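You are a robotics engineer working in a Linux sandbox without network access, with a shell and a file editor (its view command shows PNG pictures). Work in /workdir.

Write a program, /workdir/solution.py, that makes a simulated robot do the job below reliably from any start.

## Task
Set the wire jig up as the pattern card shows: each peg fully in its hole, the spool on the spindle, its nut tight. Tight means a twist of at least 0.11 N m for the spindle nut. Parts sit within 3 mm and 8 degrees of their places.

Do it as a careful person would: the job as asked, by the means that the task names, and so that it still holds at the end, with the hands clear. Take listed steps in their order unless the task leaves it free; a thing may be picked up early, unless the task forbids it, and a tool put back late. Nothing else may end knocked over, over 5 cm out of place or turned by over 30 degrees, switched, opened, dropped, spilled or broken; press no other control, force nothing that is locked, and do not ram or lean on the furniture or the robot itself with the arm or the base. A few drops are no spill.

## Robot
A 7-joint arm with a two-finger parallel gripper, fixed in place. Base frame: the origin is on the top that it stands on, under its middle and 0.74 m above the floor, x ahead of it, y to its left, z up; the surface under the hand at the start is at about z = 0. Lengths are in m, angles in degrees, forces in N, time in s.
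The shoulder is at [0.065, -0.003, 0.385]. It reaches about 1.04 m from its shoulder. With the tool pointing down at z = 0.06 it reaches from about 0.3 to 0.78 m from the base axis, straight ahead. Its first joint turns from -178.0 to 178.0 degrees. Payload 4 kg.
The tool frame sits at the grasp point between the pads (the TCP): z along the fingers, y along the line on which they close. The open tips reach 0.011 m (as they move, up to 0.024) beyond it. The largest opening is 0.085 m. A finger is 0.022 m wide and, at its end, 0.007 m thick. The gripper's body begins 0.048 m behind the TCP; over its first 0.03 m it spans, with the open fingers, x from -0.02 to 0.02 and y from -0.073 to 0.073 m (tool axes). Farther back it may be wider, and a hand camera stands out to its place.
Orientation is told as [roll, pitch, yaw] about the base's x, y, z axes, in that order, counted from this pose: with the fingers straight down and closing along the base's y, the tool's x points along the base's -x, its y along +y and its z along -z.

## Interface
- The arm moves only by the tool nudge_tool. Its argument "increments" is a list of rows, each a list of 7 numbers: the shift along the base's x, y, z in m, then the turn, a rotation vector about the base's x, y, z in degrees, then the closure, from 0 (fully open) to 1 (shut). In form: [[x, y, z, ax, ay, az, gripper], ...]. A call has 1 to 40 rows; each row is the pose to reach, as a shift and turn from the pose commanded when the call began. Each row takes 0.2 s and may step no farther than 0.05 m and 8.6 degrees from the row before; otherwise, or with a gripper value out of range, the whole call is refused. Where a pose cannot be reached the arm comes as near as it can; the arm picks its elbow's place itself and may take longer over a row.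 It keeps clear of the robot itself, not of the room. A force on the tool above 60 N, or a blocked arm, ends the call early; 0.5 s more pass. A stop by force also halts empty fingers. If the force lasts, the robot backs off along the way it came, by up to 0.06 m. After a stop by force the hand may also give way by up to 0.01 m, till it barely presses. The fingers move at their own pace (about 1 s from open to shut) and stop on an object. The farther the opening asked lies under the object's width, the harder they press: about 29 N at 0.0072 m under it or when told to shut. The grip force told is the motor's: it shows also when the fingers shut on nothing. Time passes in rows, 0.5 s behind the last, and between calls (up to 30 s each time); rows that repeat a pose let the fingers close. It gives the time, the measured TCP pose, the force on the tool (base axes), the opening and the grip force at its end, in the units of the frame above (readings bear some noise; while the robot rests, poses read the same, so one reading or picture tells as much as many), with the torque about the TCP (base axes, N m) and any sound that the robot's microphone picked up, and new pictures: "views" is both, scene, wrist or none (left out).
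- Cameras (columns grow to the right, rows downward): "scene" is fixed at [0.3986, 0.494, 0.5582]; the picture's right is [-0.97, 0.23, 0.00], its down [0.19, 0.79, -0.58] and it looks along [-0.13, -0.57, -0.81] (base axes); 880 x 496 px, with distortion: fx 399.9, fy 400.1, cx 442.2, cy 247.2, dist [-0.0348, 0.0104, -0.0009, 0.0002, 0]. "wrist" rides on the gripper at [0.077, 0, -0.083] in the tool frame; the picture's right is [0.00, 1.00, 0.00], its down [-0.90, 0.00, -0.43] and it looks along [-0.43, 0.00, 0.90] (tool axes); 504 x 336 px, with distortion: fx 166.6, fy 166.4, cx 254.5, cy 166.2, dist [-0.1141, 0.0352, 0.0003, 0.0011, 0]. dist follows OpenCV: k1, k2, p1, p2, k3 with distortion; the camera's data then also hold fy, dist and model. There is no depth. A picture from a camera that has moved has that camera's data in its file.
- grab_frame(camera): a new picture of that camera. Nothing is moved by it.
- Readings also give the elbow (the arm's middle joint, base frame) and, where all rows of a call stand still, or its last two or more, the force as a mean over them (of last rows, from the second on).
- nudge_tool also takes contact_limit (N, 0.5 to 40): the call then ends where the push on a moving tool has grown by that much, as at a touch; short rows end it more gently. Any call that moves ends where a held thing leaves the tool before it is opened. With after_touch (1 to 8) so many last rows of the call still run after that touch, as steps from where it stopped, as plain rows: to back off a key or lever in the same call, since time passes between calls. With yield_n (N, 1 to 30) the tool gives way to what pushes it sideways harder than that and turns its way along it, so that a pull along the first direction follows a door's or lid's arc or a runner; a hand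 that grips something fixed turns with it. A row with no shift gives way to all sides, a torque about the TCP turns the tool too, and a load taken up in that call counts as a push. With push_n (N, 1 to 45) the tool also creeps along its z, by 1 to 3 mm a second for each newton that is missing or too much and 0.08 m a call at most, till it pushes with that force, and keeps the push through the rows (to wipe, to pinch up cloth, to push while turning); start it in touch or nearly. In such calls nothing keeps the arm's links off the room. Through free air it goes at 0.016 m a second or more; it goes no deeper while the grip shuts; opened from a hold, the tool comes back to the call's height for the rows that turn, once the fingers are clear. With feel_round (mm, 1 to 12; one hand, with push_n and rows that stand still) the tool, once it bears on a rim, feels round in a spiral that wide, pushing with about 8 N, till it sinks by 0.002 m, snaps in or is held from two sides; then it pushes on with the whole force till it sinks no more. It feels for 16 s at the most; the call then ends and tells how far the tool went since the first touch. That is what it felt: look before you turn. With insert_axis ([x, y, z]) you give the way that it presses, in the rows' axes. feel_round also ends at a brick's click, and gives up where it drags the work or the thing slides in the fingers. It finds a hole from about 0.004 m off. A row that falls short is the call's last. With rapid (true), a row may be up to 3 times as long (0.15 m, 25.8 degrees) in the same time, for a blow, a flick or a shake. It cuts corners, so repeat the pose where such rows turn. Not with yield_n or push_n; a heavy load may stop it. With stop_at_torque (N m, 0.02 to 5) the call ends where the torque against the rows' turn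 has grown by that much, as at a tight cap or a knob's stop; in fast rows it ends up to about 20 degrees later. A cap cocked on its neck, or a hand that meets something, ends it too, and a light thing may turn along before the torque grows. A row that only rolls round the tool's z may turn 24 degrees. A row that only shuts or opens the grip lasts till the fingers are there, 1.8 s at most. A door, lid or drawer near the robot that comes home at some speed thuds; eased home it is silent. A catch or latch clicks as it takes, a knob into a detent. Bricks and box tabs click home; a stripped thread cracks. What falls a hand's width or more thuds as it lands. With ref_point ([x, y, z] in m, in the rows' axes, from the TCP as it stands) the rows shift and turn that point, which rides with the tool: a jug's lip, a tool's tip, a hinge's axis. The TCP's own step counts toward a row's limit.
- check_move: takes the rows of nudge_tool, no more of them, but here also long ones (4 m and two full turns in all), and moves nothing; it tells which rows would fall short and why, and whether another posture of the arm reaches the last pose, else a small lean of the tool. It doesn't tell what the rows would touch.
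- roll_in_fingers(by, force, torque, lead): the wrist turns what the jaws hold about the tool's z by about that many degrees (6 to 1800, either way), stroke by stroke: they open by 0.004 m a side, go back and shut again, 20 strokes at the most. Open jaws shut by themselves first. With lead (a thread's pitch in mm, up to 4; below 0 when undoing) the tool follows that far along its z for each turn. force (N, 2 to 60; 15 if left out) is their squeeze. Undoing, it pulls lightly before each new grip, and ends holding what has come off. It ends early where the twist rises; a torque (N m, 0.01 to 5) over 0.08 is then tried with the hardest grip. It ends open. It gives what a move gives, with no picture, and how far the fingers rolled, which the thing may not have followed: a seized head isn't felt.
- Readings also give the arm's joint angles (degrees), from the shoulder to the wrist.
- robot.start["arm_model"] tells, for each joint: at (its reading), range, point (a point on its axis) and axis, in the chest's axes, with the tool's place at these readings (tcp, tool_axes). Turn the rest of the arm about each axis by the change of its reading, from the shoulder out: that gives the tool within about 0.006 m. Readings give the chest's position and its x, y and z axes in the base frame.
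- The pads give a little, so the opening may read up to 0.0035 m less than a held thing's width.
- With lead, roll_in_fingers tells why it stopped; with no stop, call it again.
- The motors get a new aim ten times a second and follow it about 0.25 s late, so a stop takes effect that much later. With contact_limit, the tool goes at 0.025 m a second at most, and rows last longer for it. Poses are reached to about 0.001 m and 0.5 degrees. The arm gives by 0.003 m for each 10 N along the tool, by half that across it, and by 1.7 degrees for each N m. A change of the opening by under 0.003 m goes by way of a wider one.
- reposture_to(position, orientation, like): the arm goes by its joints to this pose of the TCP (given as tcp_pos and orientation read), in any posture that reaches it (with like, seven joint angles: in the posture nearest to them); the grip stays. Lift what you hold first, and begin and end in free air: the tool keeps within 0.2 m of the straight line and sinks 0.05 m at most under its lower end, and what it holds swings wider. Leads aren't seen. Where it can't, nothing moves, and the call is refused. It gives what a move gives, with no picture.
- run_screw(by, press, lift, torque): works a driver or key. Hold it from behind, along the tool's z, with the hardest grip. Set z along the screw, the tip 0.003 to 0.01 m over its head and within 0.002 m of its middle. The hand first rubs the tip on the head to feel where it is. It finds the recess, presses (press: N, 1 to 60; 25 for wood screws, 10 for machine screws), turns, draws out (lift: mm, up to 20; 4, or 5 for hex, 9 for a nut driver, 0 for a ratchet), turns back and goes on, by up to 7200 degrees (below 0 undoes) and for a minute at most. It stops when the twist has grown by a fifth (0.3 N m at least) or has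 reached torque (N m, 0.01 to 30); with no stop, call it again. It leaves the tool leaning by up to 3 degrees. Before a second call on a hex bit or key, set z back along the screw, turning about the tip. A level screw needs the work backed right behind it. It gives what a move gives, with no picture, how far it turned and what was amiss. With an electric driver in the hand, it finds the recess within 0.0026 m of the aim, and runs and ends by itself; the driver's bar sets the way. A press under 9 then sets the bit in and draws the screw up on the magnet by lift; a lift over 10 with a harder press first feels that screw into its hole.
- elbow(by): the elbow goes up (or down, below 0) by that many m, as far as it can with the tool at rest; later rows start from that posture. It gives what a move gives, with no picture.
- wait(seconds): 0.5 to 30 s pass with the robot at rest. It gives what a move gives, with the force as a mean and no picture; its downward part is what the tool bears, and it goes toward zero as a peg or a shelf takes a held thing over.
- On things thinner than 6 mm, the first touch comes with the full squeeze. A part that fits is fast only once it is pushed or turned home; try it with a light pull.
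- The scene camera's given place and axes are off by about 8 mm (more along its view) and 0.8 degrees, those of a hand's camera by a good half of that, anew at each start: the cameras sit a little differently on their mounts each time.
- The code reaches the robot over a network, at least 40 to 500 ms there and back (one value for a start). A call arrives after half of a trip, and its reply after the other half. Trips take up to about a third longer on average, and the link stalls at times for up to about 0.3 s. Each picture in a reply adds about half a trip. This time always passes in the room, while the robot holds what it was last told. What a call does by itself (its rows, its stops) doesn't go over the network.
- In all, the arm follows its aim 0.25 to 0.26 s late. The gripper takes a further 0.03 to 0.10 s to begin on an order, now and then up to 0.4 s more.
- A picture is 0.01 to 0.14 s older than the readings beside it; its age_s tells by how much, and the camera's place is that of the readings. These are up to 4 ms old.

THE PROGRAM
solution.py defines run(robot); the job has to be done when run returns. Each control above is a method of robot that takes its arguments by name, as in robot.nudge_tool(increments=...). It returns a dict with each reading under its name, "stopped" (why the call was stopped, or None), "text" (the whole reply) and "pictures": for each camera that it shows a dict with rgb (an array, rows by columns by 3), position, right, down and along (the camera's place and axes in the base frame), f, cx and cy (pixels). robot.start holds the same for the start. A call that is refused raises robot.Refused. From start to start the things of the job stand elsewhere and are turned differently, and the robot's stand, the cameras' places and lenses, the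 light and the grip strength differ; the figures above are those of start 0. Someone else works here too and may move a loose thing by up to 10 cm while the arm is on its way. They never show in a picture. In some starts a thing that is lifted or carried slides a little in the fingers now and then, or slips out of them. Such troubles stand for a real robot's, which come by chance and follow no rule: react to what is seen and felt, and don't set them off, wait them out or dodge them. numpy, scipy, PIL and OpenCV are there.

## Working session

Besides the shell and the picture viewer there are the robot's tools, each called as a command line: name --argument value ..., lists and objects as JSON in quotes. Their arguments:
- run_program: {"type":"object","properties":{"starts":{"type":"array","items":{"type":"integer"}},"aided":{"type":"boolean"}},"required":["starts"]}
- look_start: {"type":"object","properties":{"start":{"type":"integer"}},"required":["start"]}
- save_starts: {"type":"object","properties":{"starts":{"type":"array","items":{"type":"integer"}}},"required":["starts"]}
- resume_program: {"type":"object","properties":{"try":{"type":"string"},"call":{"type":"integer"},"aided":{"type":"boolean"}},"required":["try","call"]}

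Start 0 reads:
clock: 0.0
tcp_pos: [0.2717, 0.4705, 0.2949]
orientation: [0.0, 0.0, 0.0]
ft_force: [-0.2, 0.1, -0.7]
moment: [0.0, 0.01, 0.04]
gripper_width: 0.0853
gripper_force: 0.1
joint angles: [61.1, 33.6, -7.5, 81.4, 4.6, 65.3, 110.7]
elbow: [0.1792, 0.2011, 0.7358]
chest position: [0.0, -0.0001, 0.385]
chest axes: [[1.0, -0.0002, 0.0], [0.0002, 1.0, 0.0], [0.0, 0.0, 1.0]]
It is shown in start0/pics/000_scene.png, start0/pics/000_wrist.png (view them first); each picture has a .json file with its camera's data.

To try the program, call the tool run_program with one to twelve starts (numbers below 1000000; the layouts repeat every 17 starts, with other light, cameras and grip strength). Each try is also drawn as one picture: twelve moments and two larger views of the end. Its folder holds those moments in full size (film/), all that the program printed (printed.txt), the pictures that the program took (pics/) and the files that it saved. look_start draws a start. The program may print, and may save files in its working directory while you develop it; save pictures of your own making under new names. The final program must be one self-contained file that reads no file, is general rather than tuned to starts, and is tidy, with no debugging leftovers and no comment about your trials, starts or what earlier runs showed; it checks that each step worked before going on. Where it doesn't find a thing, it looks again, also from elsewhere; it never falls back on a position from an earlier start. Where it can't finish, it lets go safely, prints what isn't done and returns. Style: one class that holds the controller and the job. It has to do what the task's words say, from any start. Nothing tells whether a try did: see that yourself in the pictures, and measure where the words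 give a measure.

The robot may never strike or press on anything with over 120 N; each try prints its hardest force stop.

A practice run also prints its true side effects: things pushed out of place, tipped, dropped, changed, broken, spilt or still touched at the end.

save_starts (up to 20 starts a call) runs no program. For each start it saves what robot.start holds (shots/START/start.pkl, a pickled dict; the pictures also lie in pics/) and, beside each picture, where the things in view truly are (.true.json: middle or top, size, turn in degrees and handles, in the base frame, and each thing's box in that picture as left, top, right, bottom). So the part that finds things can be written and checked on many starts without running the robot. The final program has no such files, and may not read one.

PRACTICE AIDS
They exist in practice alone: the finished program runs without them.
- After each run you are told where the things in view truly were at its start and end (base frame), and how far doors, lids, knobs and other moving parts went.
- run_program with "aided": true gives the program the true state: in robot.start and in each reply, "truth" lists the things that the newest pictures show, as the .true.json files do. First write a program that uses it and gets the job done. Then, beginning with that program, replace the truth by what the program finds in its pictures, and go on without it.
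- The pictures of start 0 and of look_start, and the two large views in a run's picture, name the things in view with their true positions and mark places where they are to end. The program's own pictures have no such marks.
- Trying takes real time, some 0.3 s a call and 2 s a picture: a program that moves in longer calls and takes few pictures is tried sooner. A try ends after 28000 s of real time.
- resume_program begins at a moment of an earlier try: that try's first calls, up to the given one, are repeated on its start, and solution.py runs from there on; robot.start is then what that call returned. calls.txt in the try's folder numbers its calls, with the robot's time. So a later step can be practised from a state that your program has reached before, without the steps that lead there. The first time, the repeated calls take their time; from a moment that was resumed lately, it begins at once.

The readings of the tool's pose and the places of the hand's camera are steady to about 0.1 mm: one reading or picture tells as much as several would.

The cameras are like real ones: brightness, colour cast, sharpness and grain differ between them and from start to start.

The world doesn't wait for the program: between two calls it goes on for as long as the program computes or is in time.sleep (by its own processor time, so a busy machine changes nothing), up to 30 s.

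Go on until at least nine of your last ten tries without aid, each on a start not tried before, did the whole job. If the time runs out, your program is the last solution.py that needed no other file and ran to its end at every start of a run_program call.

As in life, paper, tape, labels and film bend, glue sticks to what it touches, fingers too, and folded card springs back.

```bash
cd /workdir; ls -laR . | head -50; cat start0/pics/*.json; nproc; free -g; python3 -V; pip list 2>/dev/null
```

```text
.:
total 16
drwxr-xr-x  4 agent agent 4096 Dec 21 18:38 .
drwxr-xr-x 22 root  root  4096 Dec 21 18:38 ..
drwxr-xr-x  2 agent agent 4096 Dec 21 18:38 pics
drwxr-xr-x  3 agent agent 4096 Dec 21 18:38 start0

./pics:
total 8
drwxr-xr-x 2 agent agent 4096 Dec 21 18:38 .
drwxr-xr-x 4 agent agent 4096 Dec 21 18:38 ..

./start0:
total 12
drwxr-xr-x 3 agent agent 4096 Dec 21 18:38 .
drwxr-xr-x 4 agent agent 4096 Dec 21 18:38 ..
drwxr-xr-x 2 agent agent 4096 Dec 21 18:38 pics

./start0/pics:
total 772
drwxr-xr-x 2 agent agent   4096 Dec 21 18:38 .
drwxr-xr-x 3 agent agent   4096 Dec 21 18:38 ..
-rw-r--r-- 1 agent agent    275 Jan  1  1970 000_scene.json
-rw-r--r-- 1 agent agent 568896 Jan  1  1970 000_scene.png
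-rw-r--r-- 1 agent agent    271 Jan  1  1970 000_wrist.json
-rw-r--r-- 1 agent agent 203727 Jan  1  1970 000_wrist.png
{"position": [0.3986, 0.494, 0.5582], "right": [-0.9733, 0.2295, 0.0], "down": [0.1863, 0.7901, -0.5841], "along": [-0.134, -0.5685, -0.8117], "f": 399.9, "cx": 442.2, "cy": 247.2, "fy": 400.1, "dist": [-0.0348, 0.0104, -0.0009, 0.0002, 0], "model": "radial", "age_s": 0.049}{"position": [0.1947, 0.47, 0.3778], "right": [0.0012, 1.0, 0.0009], "down": [0.9028, -0.0015, 0.4302], "along": [0.4302, 0.0003, -0.9028], "f": 166.6, "cx": 254.5, "cy": 166.2, "fy": 166.4, "dist": [-0.1141, 0.0352, 0.0003, 0.0011, 0], "model": "radial", "age_s": 0.024}2
               total        used        free      shared  buff/cache   available
Mem:               3           0           3           0           0           3
Swap:              0           0           0
Python 3.13.15
```

View /workdir/start0/pics/000_scene.png

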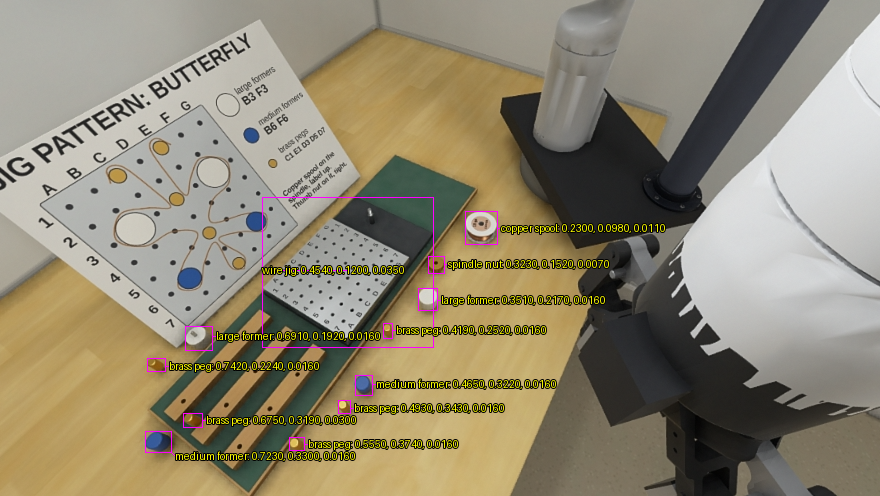

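View /workdir/start0/pics/000_wrist.png

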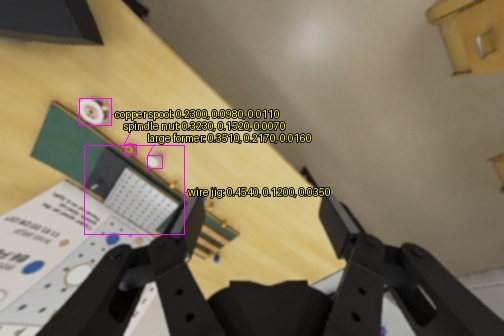

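save_starts --starts '[0,1,2,3,4,5,6,7,8,9,10,11,12,13,14,15,16]'

```text
shots/0: start.pkl, pics/000_scene.true.json, pics/000_wrist.true.json
shots/1: start.pkl, pics/000_scene.true.json, pics/000_wrist.true.json
shots/2: start.pkl, pics/000_scene.true.json, pics/000_wrist.true.json
shots/3: start.pkl, pics/000_scene.true.json, pics/000_wrist.true.json
shots/4: start.pkl, pics/000_scene.true.json, pics/000_wrist.true.json
shots/5: start.pkl, pics/000_scene.true.json, pics/000_wrist.true.json
shots/6: start.pkl, pics/000_scene.true.json, pics/000_wrist.true.json
shots/7: start.pkl, pics/000_scene.true.json, pics/000_wrist.true.json
shots/8: start.pkl, pics/000_scene.true.json, pics/000_wrist.true.json
shots/9: start.pkl, pics/000_scene.true.json, pics/000_wrist.true.json
shots/10: start.pkl, pics/000_scene.true.json, pics/000_wrist.true.json
shots/11: start.pkl, pics/000_scene.true.json, pics/000_wrist.true.json
shots/12: start.pkl, pics/000_scene.true.json, pics/000_wrist.true.json
shots/13: start.pkl, pics/000_scene.true.json, pics/000_wrist.true.json
shots/14: start.pkl, pics/000_scene.true.json, pics/000_wrist.true.json
shots/15: start.pkl, pics/000_scene.true.json, pics/000_wrist.true.json
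shots/16: start.pkl, pics/000_scene.true.json, pics/000_wrist.true.json
```

```bash
cd /workdir; ls -R shots/0; cat shots/0/pics/000_scene.true.json; echo; python3 -c "
import pickle
d=pickle.load(open('shots/0/start.pkl','rb'))
for k,v in d.items():
    if k=='pictures':
        for c,p in v.items(): print(c,{a:(b if a!='rgb' else b.shape) for a,b in p.items()})
    else: print(k,':',v)
"; python3 -c "import cv2, scipy, numpy, PIL; print(cv2.__version__, scipy.__version__, numpy.__version__, PIL.__version__)"; python3 -c "import matplotlib" ; fc-list | head; find / -name "*.ttf" 2>/dev/null | head
```

```text
shots/0:
pics
start.pkl

shots/0/pics:
000_scene.json
000_scene.png
000_scene.true.json
000_wrist.json
000_wrist.png
000_wrist.true.json
{"time_s": 0.0, "things": [{"name": "wire jig", "centre": [0.454, 0.12, 0.035], "size": [0.233, 0.166, 0.046], "yaw": -135.0, "tilt": 0, "foot_top_z": [0.012, 0.058], "box": [262, 197, 433, 347]}, {"name": "large former", "centre": [0.351, 0.217, 0.016], "size": [0.028, 0.028, 0.031], "yaw": -10.0, "tilt": 0, "foot_top_z": [0.0, 0.031], "box": [418, 288, 437, 310]}, {"name": "large former", "centre": [0.691, 0.192, 0.016], "size": [0.028, 0.028, 0.031], "yaw": -115.0, "tilt": 180, "foot_top_z": [0.0, 0.031], "box": [185, 326, 212, 350]}, {"name": "medium former", "centre": [0.465, 0.322, 0.016], "size": [0.02, 0.02, 0.031], "yaw": 102.0, "tilt": 0, "foot_top_z": [0.0, 0.031], "box": [355, 375, 372, 395]}, {"name": "medium former", "centre": [0.723, 0.33, 0.016], "size": [0.02, 0.02, 0.031], "yaw": -92.0, "tilt": 0, "foot_top_z": [0.0, 0.031], "box": [145, 431, 171, 452]}, {"name": "brass peg", "centre": [0.493, 0.343, 0.016], "size": [0.012, 0.012, 0.031], "yaw": 151.0, "tilt": 0, "foot_top_z": [0.0, 0.031], "box": [338, 400, 350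, 413]}, {"name": "brass peg", "centre": [0.675, 0.319, 0.03], "size": [0.012, 0.012, 0.031], "yaw": -6.0, "tilt": 10, "foot_top_z": [0.013, 0.046], "box": [183, 413, 202, 427]}, {"name": "brass peg", "centre": [0.419, 0.252, 0.016], "size": [0.012, 0.012, 0.031], "yaw": -59.0, "tilt": 0, "foot_top_z": [0.0, 0.031], "box": [383, 323, 392, 338]}, {"name": "brass peg", "centre": [0.742, 0.224, 0.016], "size": [0.012, 0.012, 0.031], "yaw": 157.0, "tilt": 0, "foot_top_z": [0.0, 0.031], "box": [147, 358, 165, 371]}, {"name": "brass peg", "centre": [0.555, 0.374, 0.016], "size": [0.012, 0.012, 0.031], "yaw": 168.0, "tilt": 0, "foot_top_z": [0.0, 0.031], "box": [289, 437, 304, 450]}, {"name": "copper spool", "centre": [0.23, 0.098, 0.011], "size": [0.054, 0.054, 0.022], "yaw": -115.0, "tilt": 0, "foot_top_z": [0.0, 0.023], "box": [465, 211, 497, 244]}, {"name": "spindle nut", "centre": [0.323, 0.152, 0.007], "size": [0.025, 0.025, 0.014], "yaw": -47.0, "tilt": 0, "foot_top_z": [0.0, 0.014], "box": [428, 256, 444, 273]}]}
stopped : None
text : clock: 0.0
tcp_pos: [0.2717, 0.4705, 0.2949]
orientation: [0.0, 0.0, 0.0]
ft_force: [-0.2, 0.1, -0.7]
moment: [0.0, 0.01, 0.04]
gripper_width: 0.0853
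gripper_force: 0.1
joint angles: [61.1, 33.6, -7.5, 81.4, 4.6, 65.3, 110.7]
elbow: [0.1792, 0.2011, 0.7358]
chest position: [0.0, -0.0001, 0.385]
chest axes: [[1.0, -0.0002, 0.0], [0.0002, 1.0, 0.0], [0.0, 0.0, 1.0]]
clock : 0.0
tcp_pos : [0.2717, 0.4705, 0.2949]
orientation : [0.0, 0.0, 0.0]
ft_force : [-0.2, 0.1, -0.7]
moment : [0.0, 0.01, 0.04]
gripper_width : 0.0853
gripper_force : 0.1
joint angles : [61.1, 33.6, -7.5, 81.4, 4.6, 65.3, 110.7]
elbow : [0.1792, 0.2011, 0.7358]
chest position : [0.0, -0.0001, 0.385]
chest axes : [[1.0, -0.0002, 0.0], [0.0002, 1.0, 0.0], [0.0, 0.0, 1.0]]
scene {'position': array([0.3986, 0.494 , 0.5582]), 'right': array([-0.9733,  0.2295,  0.    ]), 'down': array([ 0.1863,  0.7901, -0.5841]), 'along': array([-0.134 , -0.5685, -0.8117]), 'f': 399.9, 'cx': 442.2, 'cy': 247.2, 'fy': 400.1, 'dist': array([-0.0348,  0.0104, -0.0009,  0.0002,  0.    ]), 'model': 'radial', 'age_s': 0.049, 'rgb': (496, 880, 3)}
wrist {'position': array([0.1947, 0.47  , 0.3778]), 'right': array([1.2e-03, 1.0e+00, 9.0e-04]), 'down': array([ 0.9028, -0.0015,  0.4302]), 'along': array([ 4.302e-01,  3.000e-04, -9.028e-01]), 'f': 166.6, 'cx': 254.5, 'cy': 166.2, 'fy': 166.4, 'dist': array([-0.1141,  0.0352,  0.0003,  0.0011,  0.    ]), 'model': 'radial', 'age_s': 0.024, 'rgb': (336, 504, 3)}
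arm_model : {'at': [61.11, 33.64, -7.53, 81.38, 4.59, 65.28, 110.67], 'range': [[-175.0, 175.0], [-126.0, 126.0], [-175.0, 175.0], [2.0, 145.0], [-175.0, 175.0], [-117.0, 117.0], [-175.0, 175.0]], 'point': [[0.06, 0.0, -0.1283], [0.0647, -0.0026, 0.0], [0.1266, 0.0964, 0.1752], [0.177, 0.2009, 0.3508], [0.238, 0.3804, 0.2641], [0.2719, 0.4705, 0.2198], [0.2717, 0.4706, 0.0523]], 'axis': [[0.0, 0.0, 1.0], [-0.8756, 0.4831, 0.0], [-0.2677, -0.4851, -0.8325], [-0.9207, 0.3834, 0.0726], [-0.3209, -0.8498, 0.4182], [-0.9355, 0.3532, -0.0001], [-0.0001, 0.0, 1.0]], 'slides': [False, False, False, False, False, False, False], 'tcp': [0.2717, 0.4706, -0.0897], 'tool_axes': [[-1.0, 0.0002, -0.0001], [0.0002, 1.0, 0.0], [0.0001, 0.0, -1.0]]}
4.12.0 1.16.1 2.3.5 12.3.0
  File "<string>", line 1, in <module>
    import matplotlib
ModuleNotFoundError: No module named 'matplotlib'
bash: fc-list: command not found
```

View /workdir/shots/0/pics/000_scene.png

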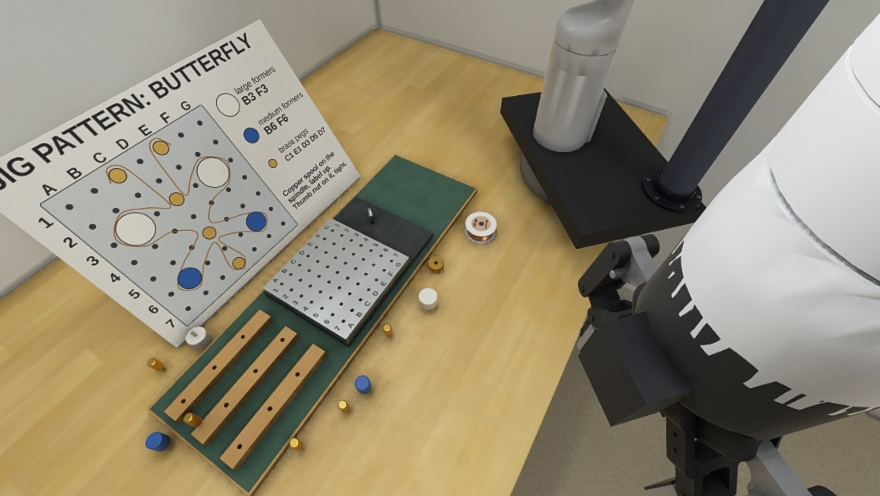

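```bash
cd /workdir; python3 -c "
import json
for s in range(17):
    d=json.load(open(f'shots/{s}/pics/000_scene.true.json'))
    c=json.load(open(f'shots/{s}/pics/000_scene.json'))
    import pickle
    st=pickle.load(open(f'shots/{s}/start.pkl','rb'))
    print('---',s,c['position'],c['along'],st['tcp_pos'],st['orientation'])
    for t in d['things']:
        print('  ',t['name'],t['centre'],t['size'],t['yaw'],t['tilt'],t['foot_top_z'],{k:v for k,v in t.items() if k not in ('name','centre','size','yaw','tilt','foot_top_z','box')} or '')
"
python3 -c "
import cv2,numpy as np
ims=[cv2.imread(f'shots/{s}/pics/000_scene.png') for s in range(1,17)]
for k in range(4):
    a=ims[4*k:4*k+4]
    cv2.imwrite(f'/tmp/m{k}.png',np.vstack([np.hstack(a[:2]),np.hstack(a[2:])]))
"
```

```text
--- 0 [0.3986, 0.494, 0.5582] [-0.134, -0.5685, -0.8117] [0.2717, 0.4705, 0.2949] [0.0, 0.0, 0.0]
   wire jig [0.454, 0.12, 0.035] [0.233, 0.166, 0.046] -135.0 0 [0.012, 0.058] 
   large former [0.351, 0.217, 0.016] [0.028, 0.028, 0.031] -10.0 0 [0.0, 0.031] 
   large former [0.691, 0.192, 0.016] [0.028, 0.028, 0.031] -115.0 180 [0.0, 0.031] 
   medium former [0.465, 0.322, 0.016] [0.02, 0.02, 0.031] 102.0 0 [0.0, 0.031] 
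   medium former [0.723, 0.33, 0.016] [0.02, 0.02, 0.031] -92.0 0 [0.0, 0.031] 
   brass peg [0.493, 0.343, 0.016] [0.012, 0.012, 0.031] 151.0 0 [0.0, 0.031] 
   brass peg [0.675, 0.319, 0.03] [0.012, 0.012, 0.031] -6.0 10 [0.013, 0.046] 
   brass peg [0.419, 0.252, 0.016] [0.012, 0.012, 0.031] -59.0 0 [0.0, 0.031] 
   brass peg [0.742, 0.224, 0.016] [0.012, 0.012, 0.031] 157.0 0 [0.0, 0.031] 
   brass peg [0.555, 0.374, 0.016] [0.012, 0.012, 0.031] 168.0 0 [0.0, 0.031] 
   copper spool [0.23, 0.098, 0.011] [0.054, 0.054, 0.022] -115.0 0 [0.0, 0.023] 
   spindle nut [0.323, 0.152, 0.007] [0.025, 0.025, 0.014] -47.0 0 [0.0, 0.014] 
--- 1 [0.3998, 0.4944, 0.5578] [-0.0196, -0.5309, -0.8472] [0.3287, 0.3188, 0.3386] [0.0, 0.0, 0.0]
   wire jig [0.482, 0.113, 0.035] [0.233, 0.166, 0.046] 49.0 0 [0.012, 0.058] 
   large former [0.557, 0.355, 0.028] [0.028, 0.028, 0.031] 68.0 0 [0.012, 0.043] 
   large former [0.547, 0.426, 0.016] [0.028, 0.028, 0.031] -170.0 0 [0.0, 0.031] 
   medium former [0.709, 0.407, 0.016] [0.02, 0.02, 0.031] -135.0 0 [0.0, 0.031] 
   medium former [0.412, 0.257, 0.016] [0.02, 0.02, 0.031] 18.0 0 [0.0, 0.031] 
   brass peg [0.619, 0.424, 0.016] [0.012, 0.012, 0.031] 120.0 0 [0.0, 0.031] 
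   brass peg [0.484, 0.339, 0.016] [0.012, 0.012, 0.031] -124.0 0 [0.0, 0.031] 
   brass peg [0.413, 0.199, 0.028] [0.012, 0.012, 0.031] -137.0 0 [0.012, 0.043] 
   brass peg [0.523, 0.291, 0.028] [0.012, 0.012, 0.031] -127.0 0 [0.012, 0.043] 
   brass peg [0.66, 0.359, 0.028] [0.012, 0.012, 0.031] -137.0 0 [0.012, 0.043] 
   copper spool [0.334, -0.09, 0.023] [0.054, 0.054, 0.022] 49.0 0 [0.012, 0.035] 
   spindle nut [0.344, 0.189, 0.007] [0.025, 0.025, 0.014] 136.0 0 [0.0, 0.014] 
   jig parts board [0.478, 0.144, 0.013] [0.58, 0.19, 0.026] -135.0 0 [0.0, 0.026] 
--- 2 [0.225, -0.4917, 0.5627] [0.4794, 0.7874, -0.3877] [0.3849, 0.3835, 0.2668] [0.0, 0.0, 0.0]
   wire jig [0.402, 0.102, 0.035] [0.233, 0.166, 0.046] 53.0 0 [0.012, 0.058] 
   large former [0.597, 0.303, 0.026] [0.028, 0.028, 0.031] 93.0 34 [0.002, 0.049] 
   large former [0.621, 0.4, 0.016] [0.028, 0.028, 0.031] 38.0 0 [0.0, 0.031] 
   medium former [0.484, 0.351, 0.016] [0.02, 0.02, 0.031] 44.0 0 [0.0, 0.031] 
   medium former [0.697, 0.274, 0.013] [0.02, 0.02, 0.031] 75.0 103 [-0.002, 0.028] 
   brass peg [0.663, 0.298, 0.028] [0.012, 0.012, 0.031] 135.0 0 [0.012, 0.043] 
   brass peg [0.55, 0.041, 0.006] [0.012, 0.012, 0.031] 54.0 90 [-0.002, 0.014] 
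   brass peg [0.433, -0.057, 0.016] [0.012, 0.012, 0.031] 166.0 0 [0.0, 0.031] 
   brass peg [0.723, 0.219, 0.016] [0.012, 0.012, 0.031] 30.0 0 [0.0, 0.031] 
   brass peg [0.569, 0.406, 0.016] [0.012, 0.012, 0.031] -154.0 0 [0.0, 0.031] 
   copper spool [0.333, -0.09, 0.023] [0.054, 0.054, 0.022] -162.0 0 [0.012, 0.035] 
   spindle nut [0.225, -0.021, 0.019] [0.025, 0.025, 0.014] -150.0 0 [0.012, 0.026] 
   jig parts board [0.443, 0.109, 0.013] [0.58, 0.19, 0.026] -135.0 0 [0.0, 0.026] 
--- 3 [0.4046, 0.6434, 0.5599] [0.4425, -0.6273, -0.6408] [0.4678, 0.2764, 0.3651] [0.0, 0.0, 0.0]
   wire jig [0.444, 0.194, 0.032] [0.233, 0.166, 0.046] -79.0 4 [0.0, 0.065] 
   large former [0.663, 0.198, 0.016] [0.028, 0.028, 0.031] 51.0 0 [0.0, 0.031] 
   large former [0.679, -0.054, 0.016] [0.028, 0.028, 0.031] -79.0 180 [0.0, 0.031] 
   medium former [0.564, 0.014, 0.028] [0.02, 0.02, 0.031] -93.0 0 [0.012, 0.043] 
   medium former [0.784, -0.079, 0.016] [0.02, 0.02, 0.031] -158.0 0 [0.0, 0.031] 
   brass peg [0.792, -0.045, 0.016] [0.012, 0.012, 0.031] 32.0 0 [0.0, 0.031] 
   brass peg [0.828, 0.131, 0.016] [0.012, 0.012, 0.031] 27.0 0 [0.0, 0.031] 
   brass peg [0.514, -0.029, 0.028] [0.012, 0.012, 0.031] 176.0 0 [0.012, 0.043] 
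   brass peg [0.614, 0.153, 0.028] [0.012, 0.012, 0.031] 158.0 0 [0.012, 0.043] 
   brass peg [0.653, 0.157, 0.028] [0.012, 0.012, 0.031] 85.0 0 [0.012, 0.043] 
   copper spool [0.275, 0.189, 0.011] [0.054, 0.054, 0.022] -155.0 0 [0.0, 0.023] 
   spindle nut [0.215, 0.068, 0.019] [0.025, 0.025, 0.014] -111.0 0 [0.012, 0.026] 
   jig parts board [0.49, 0.064, 0.013] [0.58, 0.19, 0.026] -180.0 0 [0.0, 0.026] 
--- 4 [0.2205, 0.6426, 0.5593] [0.0474, -0.7034, -0.7092] [0.2216, 0.4027, 0.3397] [0.0, 0.0, 0.0]
   wire jig [0.49, 0.156, 0.035] [0.233, 0.166, 0.046] -135.0 0 [0.012, 0.058] 
   large former [0.698, 0.248, 0.028] [0.028, 0.028, 0.031] -150.0 0 [0.012, 0.043] 
   large former [0.745, 0.409, 0.016] [0.028, 0.028, 0.031] 59.0 0 [0.0, 0.031] 
   medium former [0.648, 0.271, 0.028] [0.02, 0.02, 0.031] -92.0 0 [0.012, 0.043] 
   medium former [0.678, 0.471, 0.016] [0.02, 0.02, 0.031] -128.0 0 [0.0, 0.031] 
   brass peg [0.611, 0.39, 0.028] [0.012, 0.012, 0.031] -64.0 0 [0.012, 0.043] 
   brass peg [0.371, 0.213, 0.016] [0.012, 0.012, 0.031] 139.0 0 [0.0, 0.031] 
   brass peg [0.662, 0.437, 0.028] [0.012, 0.012, 0.031] -80.0 0 [0.012, 0.043] 
   brass peg [0.523, 0.314, 0.028] [0.012, 0.012, 0.031] 144.0 0 [0.012, 0.043] 
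   brass peg [0.51, 0.346, 0.016] [0.012, 0.012, 0.031] -3.0 0 [0.0, 0.031] 
   copper spool [0.368, -0.072, 0.023] [0.054, 0.054, 0.022] 168.0 0 [0.012, 0.035] 
   spindle nut [0.356, 0.063, 0.019] [0.025, 0.025, 0.014] 28.0 0 [0.012, 0.026] 
--- 5 [0.2235, 0.4944, 0.5585] [0.3317, -0.5293, -0.7809] [0.3599, 0.2377, 0.283] [0.0, 0.0, 0.0]
   wire jig [0.49, 0.156, 0.035] [0.233, 0.166, 0.046] -135.0 0 [0.012, 0.058] 
   large former [0.73, 0.428, 0.016] [0.028, 0.028, 0.031] -54.0 0 [0.0, 0.031] 
   large former [0.706, 0.341, 0.025] [0.028, 0.028, 0.031] 72.0 40 [0.0, 0.049] 
   medium former [0.57, 0.45, 0.016] [0.02, 0.02, 0.031] 76.0 0 [0.0, 0.031] 
   medium former [0.414, 0.276, 0.016] [0.02, 0.02, 0.031] -40.0 0 [0.0, 0.031] 
   brass peg [0.664, 0.474, 0.016] [0.012, 0.012, 0.031] 118.0 0 [0.0, 0.031] 
   brass peg [0.628, 0.212, 0.03] [0.012, 0.012, 0.031] -179.0 5 [0.014, 0.046] 
   brass peg [0.788, 0.293, 0.006] [0.012, 0.012, 0.031] 45.0 90 [-0.001, 0.013] 
   brass peg [0.675, 0.182, 0.016] [0.012, 0.012, 0.031] 175.0 0 [0.0, 0.031] 
   brass peg [0.61, 0.432, 0.016] [0.012, 0.012, 0.031] 109.0 0 [0.0, 0.031] 
   copper spool [0.349, -0.014, 0.023] [0.054, 0.054, 0.022] 178.0 0 [0.012, 0.035] 
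   spindle nut [0.33, 0.197, 0.007] [0.025, 0.025, 0.014] 146.0 0 [0.0, 0.014] 
   jig parts board [0.513, 0.18, 0.013] [0.58, 0.19, 0.026] -135.0 0 [0.0, 0.026] 
--- 6 [0.2257, 0.4967, 0.5585] [0.5428, -0.319, -0.7769] [0.549, 0.1908, 0.2782] [0.0, 0.0, 0.0]
   wire jig [0.296, 0.252, 0.031] [0.233, 0.166, 0.046] 146.0 4 [0.0, 0.062] 
   large former [0.61, 0.403, 0.016] [0.028, 0.028, 0.031] 27.0 0 [0.0, 0.031] 
   large former [0.527, 0.443, 0.016] [0.028, 0.028, 0.031] -96.0 0 [0.0, 0.031] 
   medium former [0.411, 0.132, 0.028] [0.02, 0.02, 0.031] -53.0 0 [0.012, 0.043] 
   medium former [0.486, 0.126, 0.028] [0.02, 0.02, 0.031] -177.0 0 [0.012, 0.043] 
   brass peg [0.378, 0.107, 0.028] [0.012, 0.012, 0.031] -115.0 0 [0.012, 0.043] 
   brass peg [0.488, 0.389, 0.016] [0.012, 0.012, 0.031] -16.0 0 [0.0, 0.031] 
   brass peg [0.659, 0.229, 0.016] [0.012, 0.012, 0.031] 100.0 0 [0.0, 0.031] 
   brass peg [0.631, 0.261, 0.028] [0.012, 0.012, 0.031] -122.0 0 [0.012, 0.043] 
   brass peg [0.451, 0.034, 0.016] [0.012, 0.012, 0.031] 110.0 0 [0.0, 0.031] 
   copper spool [0.203, 0.064, 0.023] [0.054, 0.054, 0.022] 155.0 0 [0.012, 0.035] 
   spindle nut [0.218, -0.012, 0.019] [0.025, 0.025, 0.014] 179.0 0 [0.012, 0.026] 
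   jig parts board [0.407, 0.144, 0.013] [0.58, 0.19, 0.026] -135.0 0 [0.0, 0.026] 
   jig pattern card [0.593, -0.063, 0.133] [0.42, 0.193, 0.265] -125.0 0 [0.0, 0.265] 
--- 7 [0.0563, -0.6418, 0.5651] [0.5969, 0.7862, -0.1602] [0.3051, 0.4499, 0.273] [0.0, 0.0, -0.1]
   wire jig [0.644, 0.236, 0.035] [0.233, 0.166, 0.046] 0.0 0 [0.012, 0.058] 
   large former [0.508, 0.1, 0.016] [0.028, 0.028, 0.031] -31.0 0 [0.0, 0.031] 
   large former [0.415, 0.118, 0.016] [0.028, 0.028, 0.031] 126.0 0 [0.0, 0.031] 
   medium former [0.354, 0.325, 0.028] [0.02, 0.02, 0.031] 0.0 0 [0.012, 0.043] 
   medium former [0.488, 0.198, 0.03] [0.02, 0.02, 0.031] 65.0 5 [0.014, 0.047] 
   brass peg [0.37, 0.116, 0.006] [0.012, 0.012, 0.031] 15.0 90 [-0.001, 0.013] 
   brass peg [0.335, 0.371, 0.016] [0.012, 0.012, 0.031] 156.0 0 [0.0, 0.031] 
   brass peg [0.368, 0.096, 0.016] [0.012, 0.012, 0.031] 121.0 0 [0.0, 0.031] 
   brass peg [0.328, 0.107, 0.016] [0.012, 0.012, 0.031] 4.0 0 [0.0, 0.031] 
   brass peg [0.721, 0.105, 0.016] [0.012, 0.012, 0.031] -111.0 0 [0.0, 0.031] 
   copper spool [0.868, 0.202, 0.023] [0.054, 0.054, 0.022] -56.0 0 [0.012, 0.035] 
   spindle nut [0.569, 0.109, 0.007] [0.025, 0.025, 0.014] 171.0 0 [0.0, 0.014] 
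   jig pattern card [0.609, 0.478, 0.133] [0.42, 0.193, 0.265] -9.0 0 [0.0, 0.265] 
   jig parts board [0.61, 0.236, 0.013] [0.58, 0.19, 0.026] 0.0 0 [0.0, 0.026] 
--- 8 [0.4058, 0.6449, 0.5596] [0.5462, -0.4927, -0.6775] [0.5765, 0.0627, 0.266] [0.0, -0.1, 0.0]
   wire jig [0.347, -0.017, 0.033] [0.233, 0.166, 0.046] -163.0 5 [0.0, 0.065] 
   large former [0.514, 0.014, 0.016] [0.028, 0.028, 0.031] -75.0 0 [0.0, 0.031] 
   large former [0.783, -0.206, 0.016] [0.028, 0.028, 0.031] -58.0 180 [0.0, 0.031] 
   medium former [0.42, -0.188, 0.028] [0.02, 0.02, 0.031] -138.0 0 [0.012, 0.043] 
   medium former [0.689, -0.229, 0.028] [0.02, 0.02, 0.031] 109.0 0 [0.012, 0.043] 
   brass peg [0.749, -0.255, 0.016] [0.012, 0.012, 0.031] 89.0 0 [0.0, 0.031] 
   brass peg [0.618, -0.25, 0.006] [0.012, 0.012, 0.031] 63.0 90 [-0.002, 0.014] 
   brass peg [0.69, -0.161, 0.021] [0.012, 0.012, 0.031] 148.0 61 [0.006, 0.036] 
   brass peg [0.57, -0.15, 0.03] [0.012, 0.012, 0.031] -52.0 4 [0.014, 0.046] 
   brass peg [0.511, -0.246, 0.016] [0.012, 0.012, 0.031] -64.0 0 [0.0, 0.031] 
   copper spool [0.314, -0.2, 0.023] [0.054, 0.054, 0.022] 75.0 0 [0.012, 0.035] 
   spindle nut [0.195, -0.253, 0.012] [0.025, 0.025, 0.014] -4.0 90 [-0.003, 0.027] 
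   jig parts board [0.44, -0.136, 0.013] [0.58, 0.19, 0.026] -180.0 0 [0.0, 0.026] 
--- 9 [0.2257, 0.6463, 0.7187] [0.5442, -0.3559, -0.7597] [0.5302, -0.1205, 0.3249] [0.0, 0.0, 0.0]
   wire jig [0.398, 0.332, 0.033] [0.233, 0.166, 0.046] 78.0 4 [0.0, 0.066] 
   large former [0.463, 0.146, 0.028] [0.028, 0.028, 0.031] -50.0 0 [0.012, 0.043] 
   large former [0.359, 0.056, 0.016] [0.028, 0.028, 0.031] 140.0 180 [0.0, 0.031] 
   medium former [0.714, 0.328, 0.016] [0.02, 0.02, 0.031] -55.0 0 [0.0, 0.031] 
   medium former [0.63, 0.342, 0.016] [0.02, 0.02, 0.031] -143.0 0 [0.0, 0.031] 
   brass peg [0.515, 0.173, 0.028] [0.012, 0.012, 0.031] -37.0 0 [0.012, 0.043] 
   brass peg [0.741, 0.156, 0.016] [0.012, 0.012, 0.031] -155.0 0 [0.0, 0.031] 
   brass peg [0.398, 0.107, 0.016] [0.012, 0.012, 0.031] -67.0 0 [0.0, 0.031] 
   brass peg [0.611, 0.248, 0.028] [0.012, 0.012, 0.031] 153.0 0 [0.012, 0.043] 
   brass peg [0.77, 0.248, 0.016] [0.012, 0.012, 0.031] 138.0 0 [0.0, 0.031] 
   copper spool [0.243, 0.326, 0.019] [0.054, 0.054, 0.022] -8.0 17 [-0.001, 0.038] 
   spindle nut [0.196, 0.121, 0.019] [0.025, 0.025, 0.014] 80.0 0 [0.012, 0.026] 
   jig pattern card [0.414, -0.058, 0.133] [0.42, 0.193, 0.265] 180.0 0 [0.0, 0.265] 
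--- 10 [0.3981, 0.4966, 0.5569] [-0.1745, -0.3235, -0.93] [0.278, 0.4448, 0.2786] [0.0, 0.0, 0.0]
   wire jig [0.384, 0.191, 0.035] [0.233, 0.166, 0.046] -135.0 0 [0.012, 0.058] 
   large former [0.704, 0.346, 0.016] [0.028, 0.028, 0.031] -81.0 0 [0.0, 0.031] 
   large former [0.424, 0.449, 0.016] [0.028, 0.028, 0.031] -91.0 180 [0.0, 0.031] 
   medium former [0.661, 0.462, 0.016] [0.02, 0.02, 0.031] 96.0 0 [0.0, 0.031] 
   medium former [0.4, 0.388, 0.016] [0.02, 0.02, 0.031] 5.0 0 [0.0, 0.031] 
   brass peg [0.592, 0.438, 0.028] [0.012, 0.012, 0.031] 20.0 0 [0.012, 0.043] 
   brass peg [0.55, 0.405, 0.028] [0.012, 0.012, 0.031] 138.0 0 [0.012, 0.043] 
   brass peg [0.555, 0.496, 0.016] [0.012, 0.012, 0.031] -142.0 0 [0.0, 0.031] 
   brass peg [0.64, 0.295, 0.016] [0.012, 0.012, 0.031] -36.0 0 [0.0, 0.031] 
   brass peg [0.596, 0.49, 0.016] [0.012, 0.012, 0.031] -76.0 0 [0.0, 0.031] 
   copper spool [0.225, 0.225, 0.011] [0.054, 0.054, 0.022] 16.0 0 [0.0, 0.023] 
   spindle nut [0.204, -0.033, 0.007] [0.025, 0.025, 0.014] 20.0 0 [0.0, 0.014] 
   jig parts board [0.407, 0.215, 0.013] [0.58, 0.19, 0.026] -135.0 0 [0.0, 0.026] 
--- 11 [0.2264, 0.496, 0.5594] [0.6115, -0.3831, -0.6923] [0.5545, -0.1727, 0.2857] [0.0, -0.1, 0.0]
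   wire jig [0.469, 0.206, 0.035] [0.233, 0.166, 0.046] -111.0 0 [0.012, 0.058] 
   large former [0.752, 0.316, 0.016] [0.028, 0.028, 0.031] 38.0 0 [0.0, 0.031] 
   large former [0.697, 0.253, 0.028] [0.028, 0.028, 0.031] 33.0 0 [0.012, 0.043] 
   medium former [0.772, -0.01, 0.01] [0.02, 0.02, 0.031] 40.0 90 [-0.002, 0.022] 
   medium former [0.839, 0.198, 0.01] [0.02, 0.02, 0.031] 89.0 90 [-0.002, 0.022] 
   brass peg [0.627, 0.049, 0.016] [0.012, 0.012, 0.031] -93.0 0 [0.0, 0.031] 
   brass peg [0.631, 0.139, 0.021] [0.012, 0.012, 0.031] -178.0 60 [0.008, 0.035] 
   brass peg [0.635, 0.315, 0.016] [0.012, 0.012, 0.031] 35.0 0 [0.0, 0.031] 
   brass peg [0.658, 0.202, 0.03] [0.012, 0.012, 0.031] 136.0 4 [0.014, 0.046] 
   brass peg [0.782, 0.044, 0.006] [0.012, 0.012, 0.031] 5.0 90 [-0.001, 0.013] 
   copper spool [0.267, 0.088, 0.023] [0.054, 0.054, 0.022] -97.0 0 [0.012, 0.035] 
   spindle nut [0.238, 0.2, 0.019] [0.025, 0.025, 0.014] -59.0 0 [0.012, 0.026] 
   jig pattern card [0.491, -0.075, 0.133] [0.42, 0.193, 0.265] -179.0 0 [0.0, 0.265] 
   jig parts board [0.49, 0.164, 0.013] [0.58, 0.19, 0.026] -180.0 0 [0.0, 0.026] 
--- 12 [0.2255, 0.4943, 0.5598] [0.5242, -0.5455, -0.654] [0.5172, -0.1665, 0.3458] [0.0, 0.0, 0.0]
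   wire jig [0.644, 0.236, 0.035] [0.233, 0.166, 0.046] 0.0 0 [0.012, 0.058] 
   large former [0.278, 0.249, 0.016] [0.028, 0.028, 0.031] 7.0 0 [0.0, 0.031] 
   large former [0.334, 0.142, 0.028] [0.028, 0.028, 0.031] 96.0 0 [0.012, 0.043] 
   medium former [0.317, 0.362, 0.016] [0.02, 0.02, 0.031] -126.0 0 [0.0, 0.031] 
   medium former [0.544, 0.347, 0.016] [0.02, 0.02, 0.031] 90.0 0 [0.0, 0.031] 
   brass peg [0.529, 0.098, 0.016] [0.012, 0.012, 0.031] -151.0 0 [0.0, 0.031] 
   brass peg [0.483, 0.117, 0.006] [0.012, 0.012, 0.031] -160.0 90 [-0.001, 0.013] 
   brass peg [0.395, 0.108, 0.016] [0.012, 0.012, 0.031] 151.0 0 [0.0, 0.031] 
   brass peg [0.474, 0.258, 0.028] [0.012, 0.012, 0.031] 178.0 0 [0.012, 0.043] 
   brass peg [0.398, 0.321, 0.028] [0.012, 0.012, 0.031] 125.0 0 [0.012, 0.043] 
   copper spool [0.838, 0.092, 0.011] [0.054, 0.054, 0.022] 46.0 0 [0.0, 0.023] 
   spindle nut [0.65, 0.096, 0.007] [0.025, 0.025, 0.014] 132.0 0 [0.0, 0.014] 
--- 13 [0.056, 0.6458, 0.7192] [0.5741, -0.3985, -0.7152] [0.3299, 0.4013, 0.3486] [0.0, 0.0, 0.0]
   wire jig [0.419, 0.227, 0.035] [0.233, 0.166, 0.046] -135.0 0 [0.012, 0.058] 
   large former [0.617, 0.329, 0.03] [0.028, 0.028, 0.031] -109.0 10 [0.011, 0.048] 
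   large former [0.534, 0.437, 0.03] [0.028, 0.028, 0.031] 166.0 8 [0.012, 0.048] 
   medium former [0.547, 0.388, 0.023] [0.02, 0.02, 0.031] 85.0 49 [0.003, 0.044] 
   medium former [0.729, 0.408, 0.016] [0.02, 0.02, 0.031] 95.0 0 [0.0, 0.031] 
   brass peg [0.534, 0.513, 0.006] [0.012, 0.012, 0.031] 44.0 90 [-0.002, 0.014] 
   brass peg [0.351, 0.32, 0.016] [0.012, 0.012, 0.031] -36.0 0 [0.0, 0.031] 
   brass peg [0.587, 0.512, 0.028] [0.012, 0.012, 0.031] -45.0 0 [0.012, 0.043] 
   brass peg [0.402, 0.378, 0.016] [0.012, 0.012, 0.031] 11.0 0 [0.0, 0.031] 
   brass peg [0.703, 0.461, 0.016] [0.012, 0.012, 0.031] 3.0 0 [0.0, 0.031] 
   copper spool [0.301, -0.034, 0.02] [0.054, 0.054, 0.022] 140.0 19 [-0.003, 0.042] 
   spindle nut [0.266, 0.112, 0.019] [0.025, 0.025, 0.014] 55.0 0 [0.012, 0.026] 
   jig parts board [0.443, 0.25, 0.013] [0.58, 0.19, 0.026] -135.0 0 [0.0, 0.026] 
--- 14 [0.0553, 0.4946, 0.5595] [0.5085, -0.5191, -0.687] [0.482, 0.2504, 0.3413] [0.1, 0.0, 0.0]
   wire jig [0.392, 0.313, 0.035] [0.233, 0.166, 0.046] 123.0 0 [0.012, 0.058] 
   large former [0.639, 0.393, 0.016] [0.028, 0.028, 0.031] -33.0 180 [0.0, 0.031] 
   large former [0.707, 0.095, 0.016] [0.028, 0.028, 0.031] 174.0 0 [0.0, 0.031] 
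   medium former [0.563, 0.35, 0.016] [0.02, 0.02, 0.031] 166.0 0 [0.0, 0.031] 
   medium former [0.731, 0.342, 0.016] [0.02, 0.02, 0.031] 83.0 0 [0.0, 0.031] 
   brass peg [0.701, 0.355, 0.016] [0.012, 0.012, 0.031] -173.0 0 [0.0, 0.031] 
   brass peg [0.759, 0.198, 0.006] [0.012, 0.012, 0.031] 82.0 90 [-0.001, 0.013] 
   brass peg [0.52, 0.134, 0.028] [0.012, 0.012, 0.031] -178.0 0 [0.012, 0.043] 
   brass peg [0.694, 0.3, 0.028] [0.012, 0.012, 0.031] 160.0 0 [0.012, 0.043] 
   brass peg [0.771, 0.249, 0.016] [0.012, 0.012, 0.031] -9.0 0 [0.0, 0.031] 
   copper spool [0.176, 0.304, 0.023] [0.054, 0.054, 0.022] 102.0 0 [0.012, 0.035] 
   spindle nut [0.171, 0.238, 0.019] [0.025, 0.025, 0.014] 133.0 0 [0.012, 0.026] 
   jig parts board [0.44, 0.214, 0.013] [0.58, 0.19, 0.026] 180.0 0 [0.0, 0.026] 
   jig pattern card [0.393, -0.051, 0.133] [0.42, 0.193, 0.265] 178.0 0 [0.0, 0.265] 
--- 15 [0.0563, 0.4938, 0.5611] [0.603, -0.593, -0.5336] [0.5082, -0.0012, 0.3247] [0.0, -0.1, 0.0]
   wire jig [0.378, 0.173, 0.035] [0.233, 0.166, 0.046] 128.0 0 [0.012, 0.058] 
   large former [0.748, 0.348, 0.016] [0.028, 0.028, 0.031] 174.0 0 [0.0, 0.031] 
   large former [0.704, 0.381, 0.016] [0.028, 0.028, 0.031] -166.0 0 [0.0, 0.031] 
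   medium former [0.646, 0.433, 0.016] [0.02, 0.02, 0.031] -117.0 0 [0.0, 0.031] 
   medium former [0.679, 0.126, 0.016] [0.02, 0.02, 0.031] 165.0 180 [0.0, 0.031] 
   brass peg [0.524, 0.354, 0.016] [0.012, 0.012, 0.031] -112.0 0 [0.0, 0.031] 
   brass peg [0.588, 0.228, 0.028] [0.012, 0.012, 0.031] -19.0 0 [0.012, 0.043] 
   brass peg [0.47, 0.291, 0.016] [0.012, 0.012, 0.031] -1.0 0 [0.0, 0.031] 
   brass peg [0.582, 0.195, 0.03] [0.012, 0.012, 0.031] -53.0 4 [0.014, 0.046] 
   brass peg [0.435, 0.282, 0.016] [0.012, 0.012, 0.031] 81.0 0 [0.0, 0.031] 
   copper spool [0.271, -0.101, 0.011] [0.054, 0.054, 0.022] -72.0 0 [0.0, 0.023] 
   spindle nut [0.568, 0.115, 0.019] [0.025, 0.025, 0.014] -15.0 0 [0.012, 0.026] 
   jig pattern card [0.65, -0.071, 0.133] [0.42, 0.193, 0.265] -134.0 0 [0.0, 0.265] 
   jig parts board [0.478, 0.144, 0.013] [0.58, 0.19, 0.026] -135.0 0 [0.0, 0.026] 
--- 16 [0.2275, 0.4973, 0.5599] [0.7158, -0.2588, -0.6486] [0.5484, -0.0626, 0.3059] [0.0, 0.0, 0.0]
   wire jig [0.644, 0.236, 0.035] [0.233, 0.166, 0.046] 0.0 0 [0.012, 0.058] 
   large former [0.438, 0.101, 0.014] [0.028, 0.028, 0.031] -180.0 90 [-0.003, 0.03] 
   large former [0.338, 0.324, 0.028] [0.028, 0.028, 0.031] 0.0 0 [0.012, 0.043] 
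   medium former [0.5, 0.086, 0.016] [0.02, 0.02, 0.031] 154.0 0 [0.0, 0.031] 
   medium former [0.294, 0.166, 0.016] [0.02, 0.02, 0.031] -150.0 0 [0.0, 0.031] 
   brass peg [0.295, 0.239, 0.006] [0.012, 0.012, 0.031] -88.0 90 [-0.001, 0.013] 
   brass peg [0.303, 0.352, 0.016] [0.012, 0.012, 0.031] -27.0 0 [0.0, 0.031] 
   brass peg [0.404, 0.259, 0.028] [0.012, 0.012, 0.031] -71.0 0 [0.012, 0.043] 
   brass peg [0.256, 0.241, 0.016] [0.012, 0.012, 0.031] 152.0 0 [0.0, 0.031] 
   brass peg [0.586, 0.099, 0.016] [0.012, 0.012, 0.031] -99.0 0 [0.0, 0.031] 
   copper spool [0.874, 0.342, 0.02] [0.054, 0.054, 0.022] 97.0 20 [-0.001, 0.041] 
   spindle nut [0.77, 0.086, 0.007] [0.025, 0.025, 0.014] 42.0 0 [0.0, 0.014] 
   jig parts board [0.61, 0.236, 0.013] [0.58, 0.19, 0.026] 0.0 0 [0.0, 0.026] 
```

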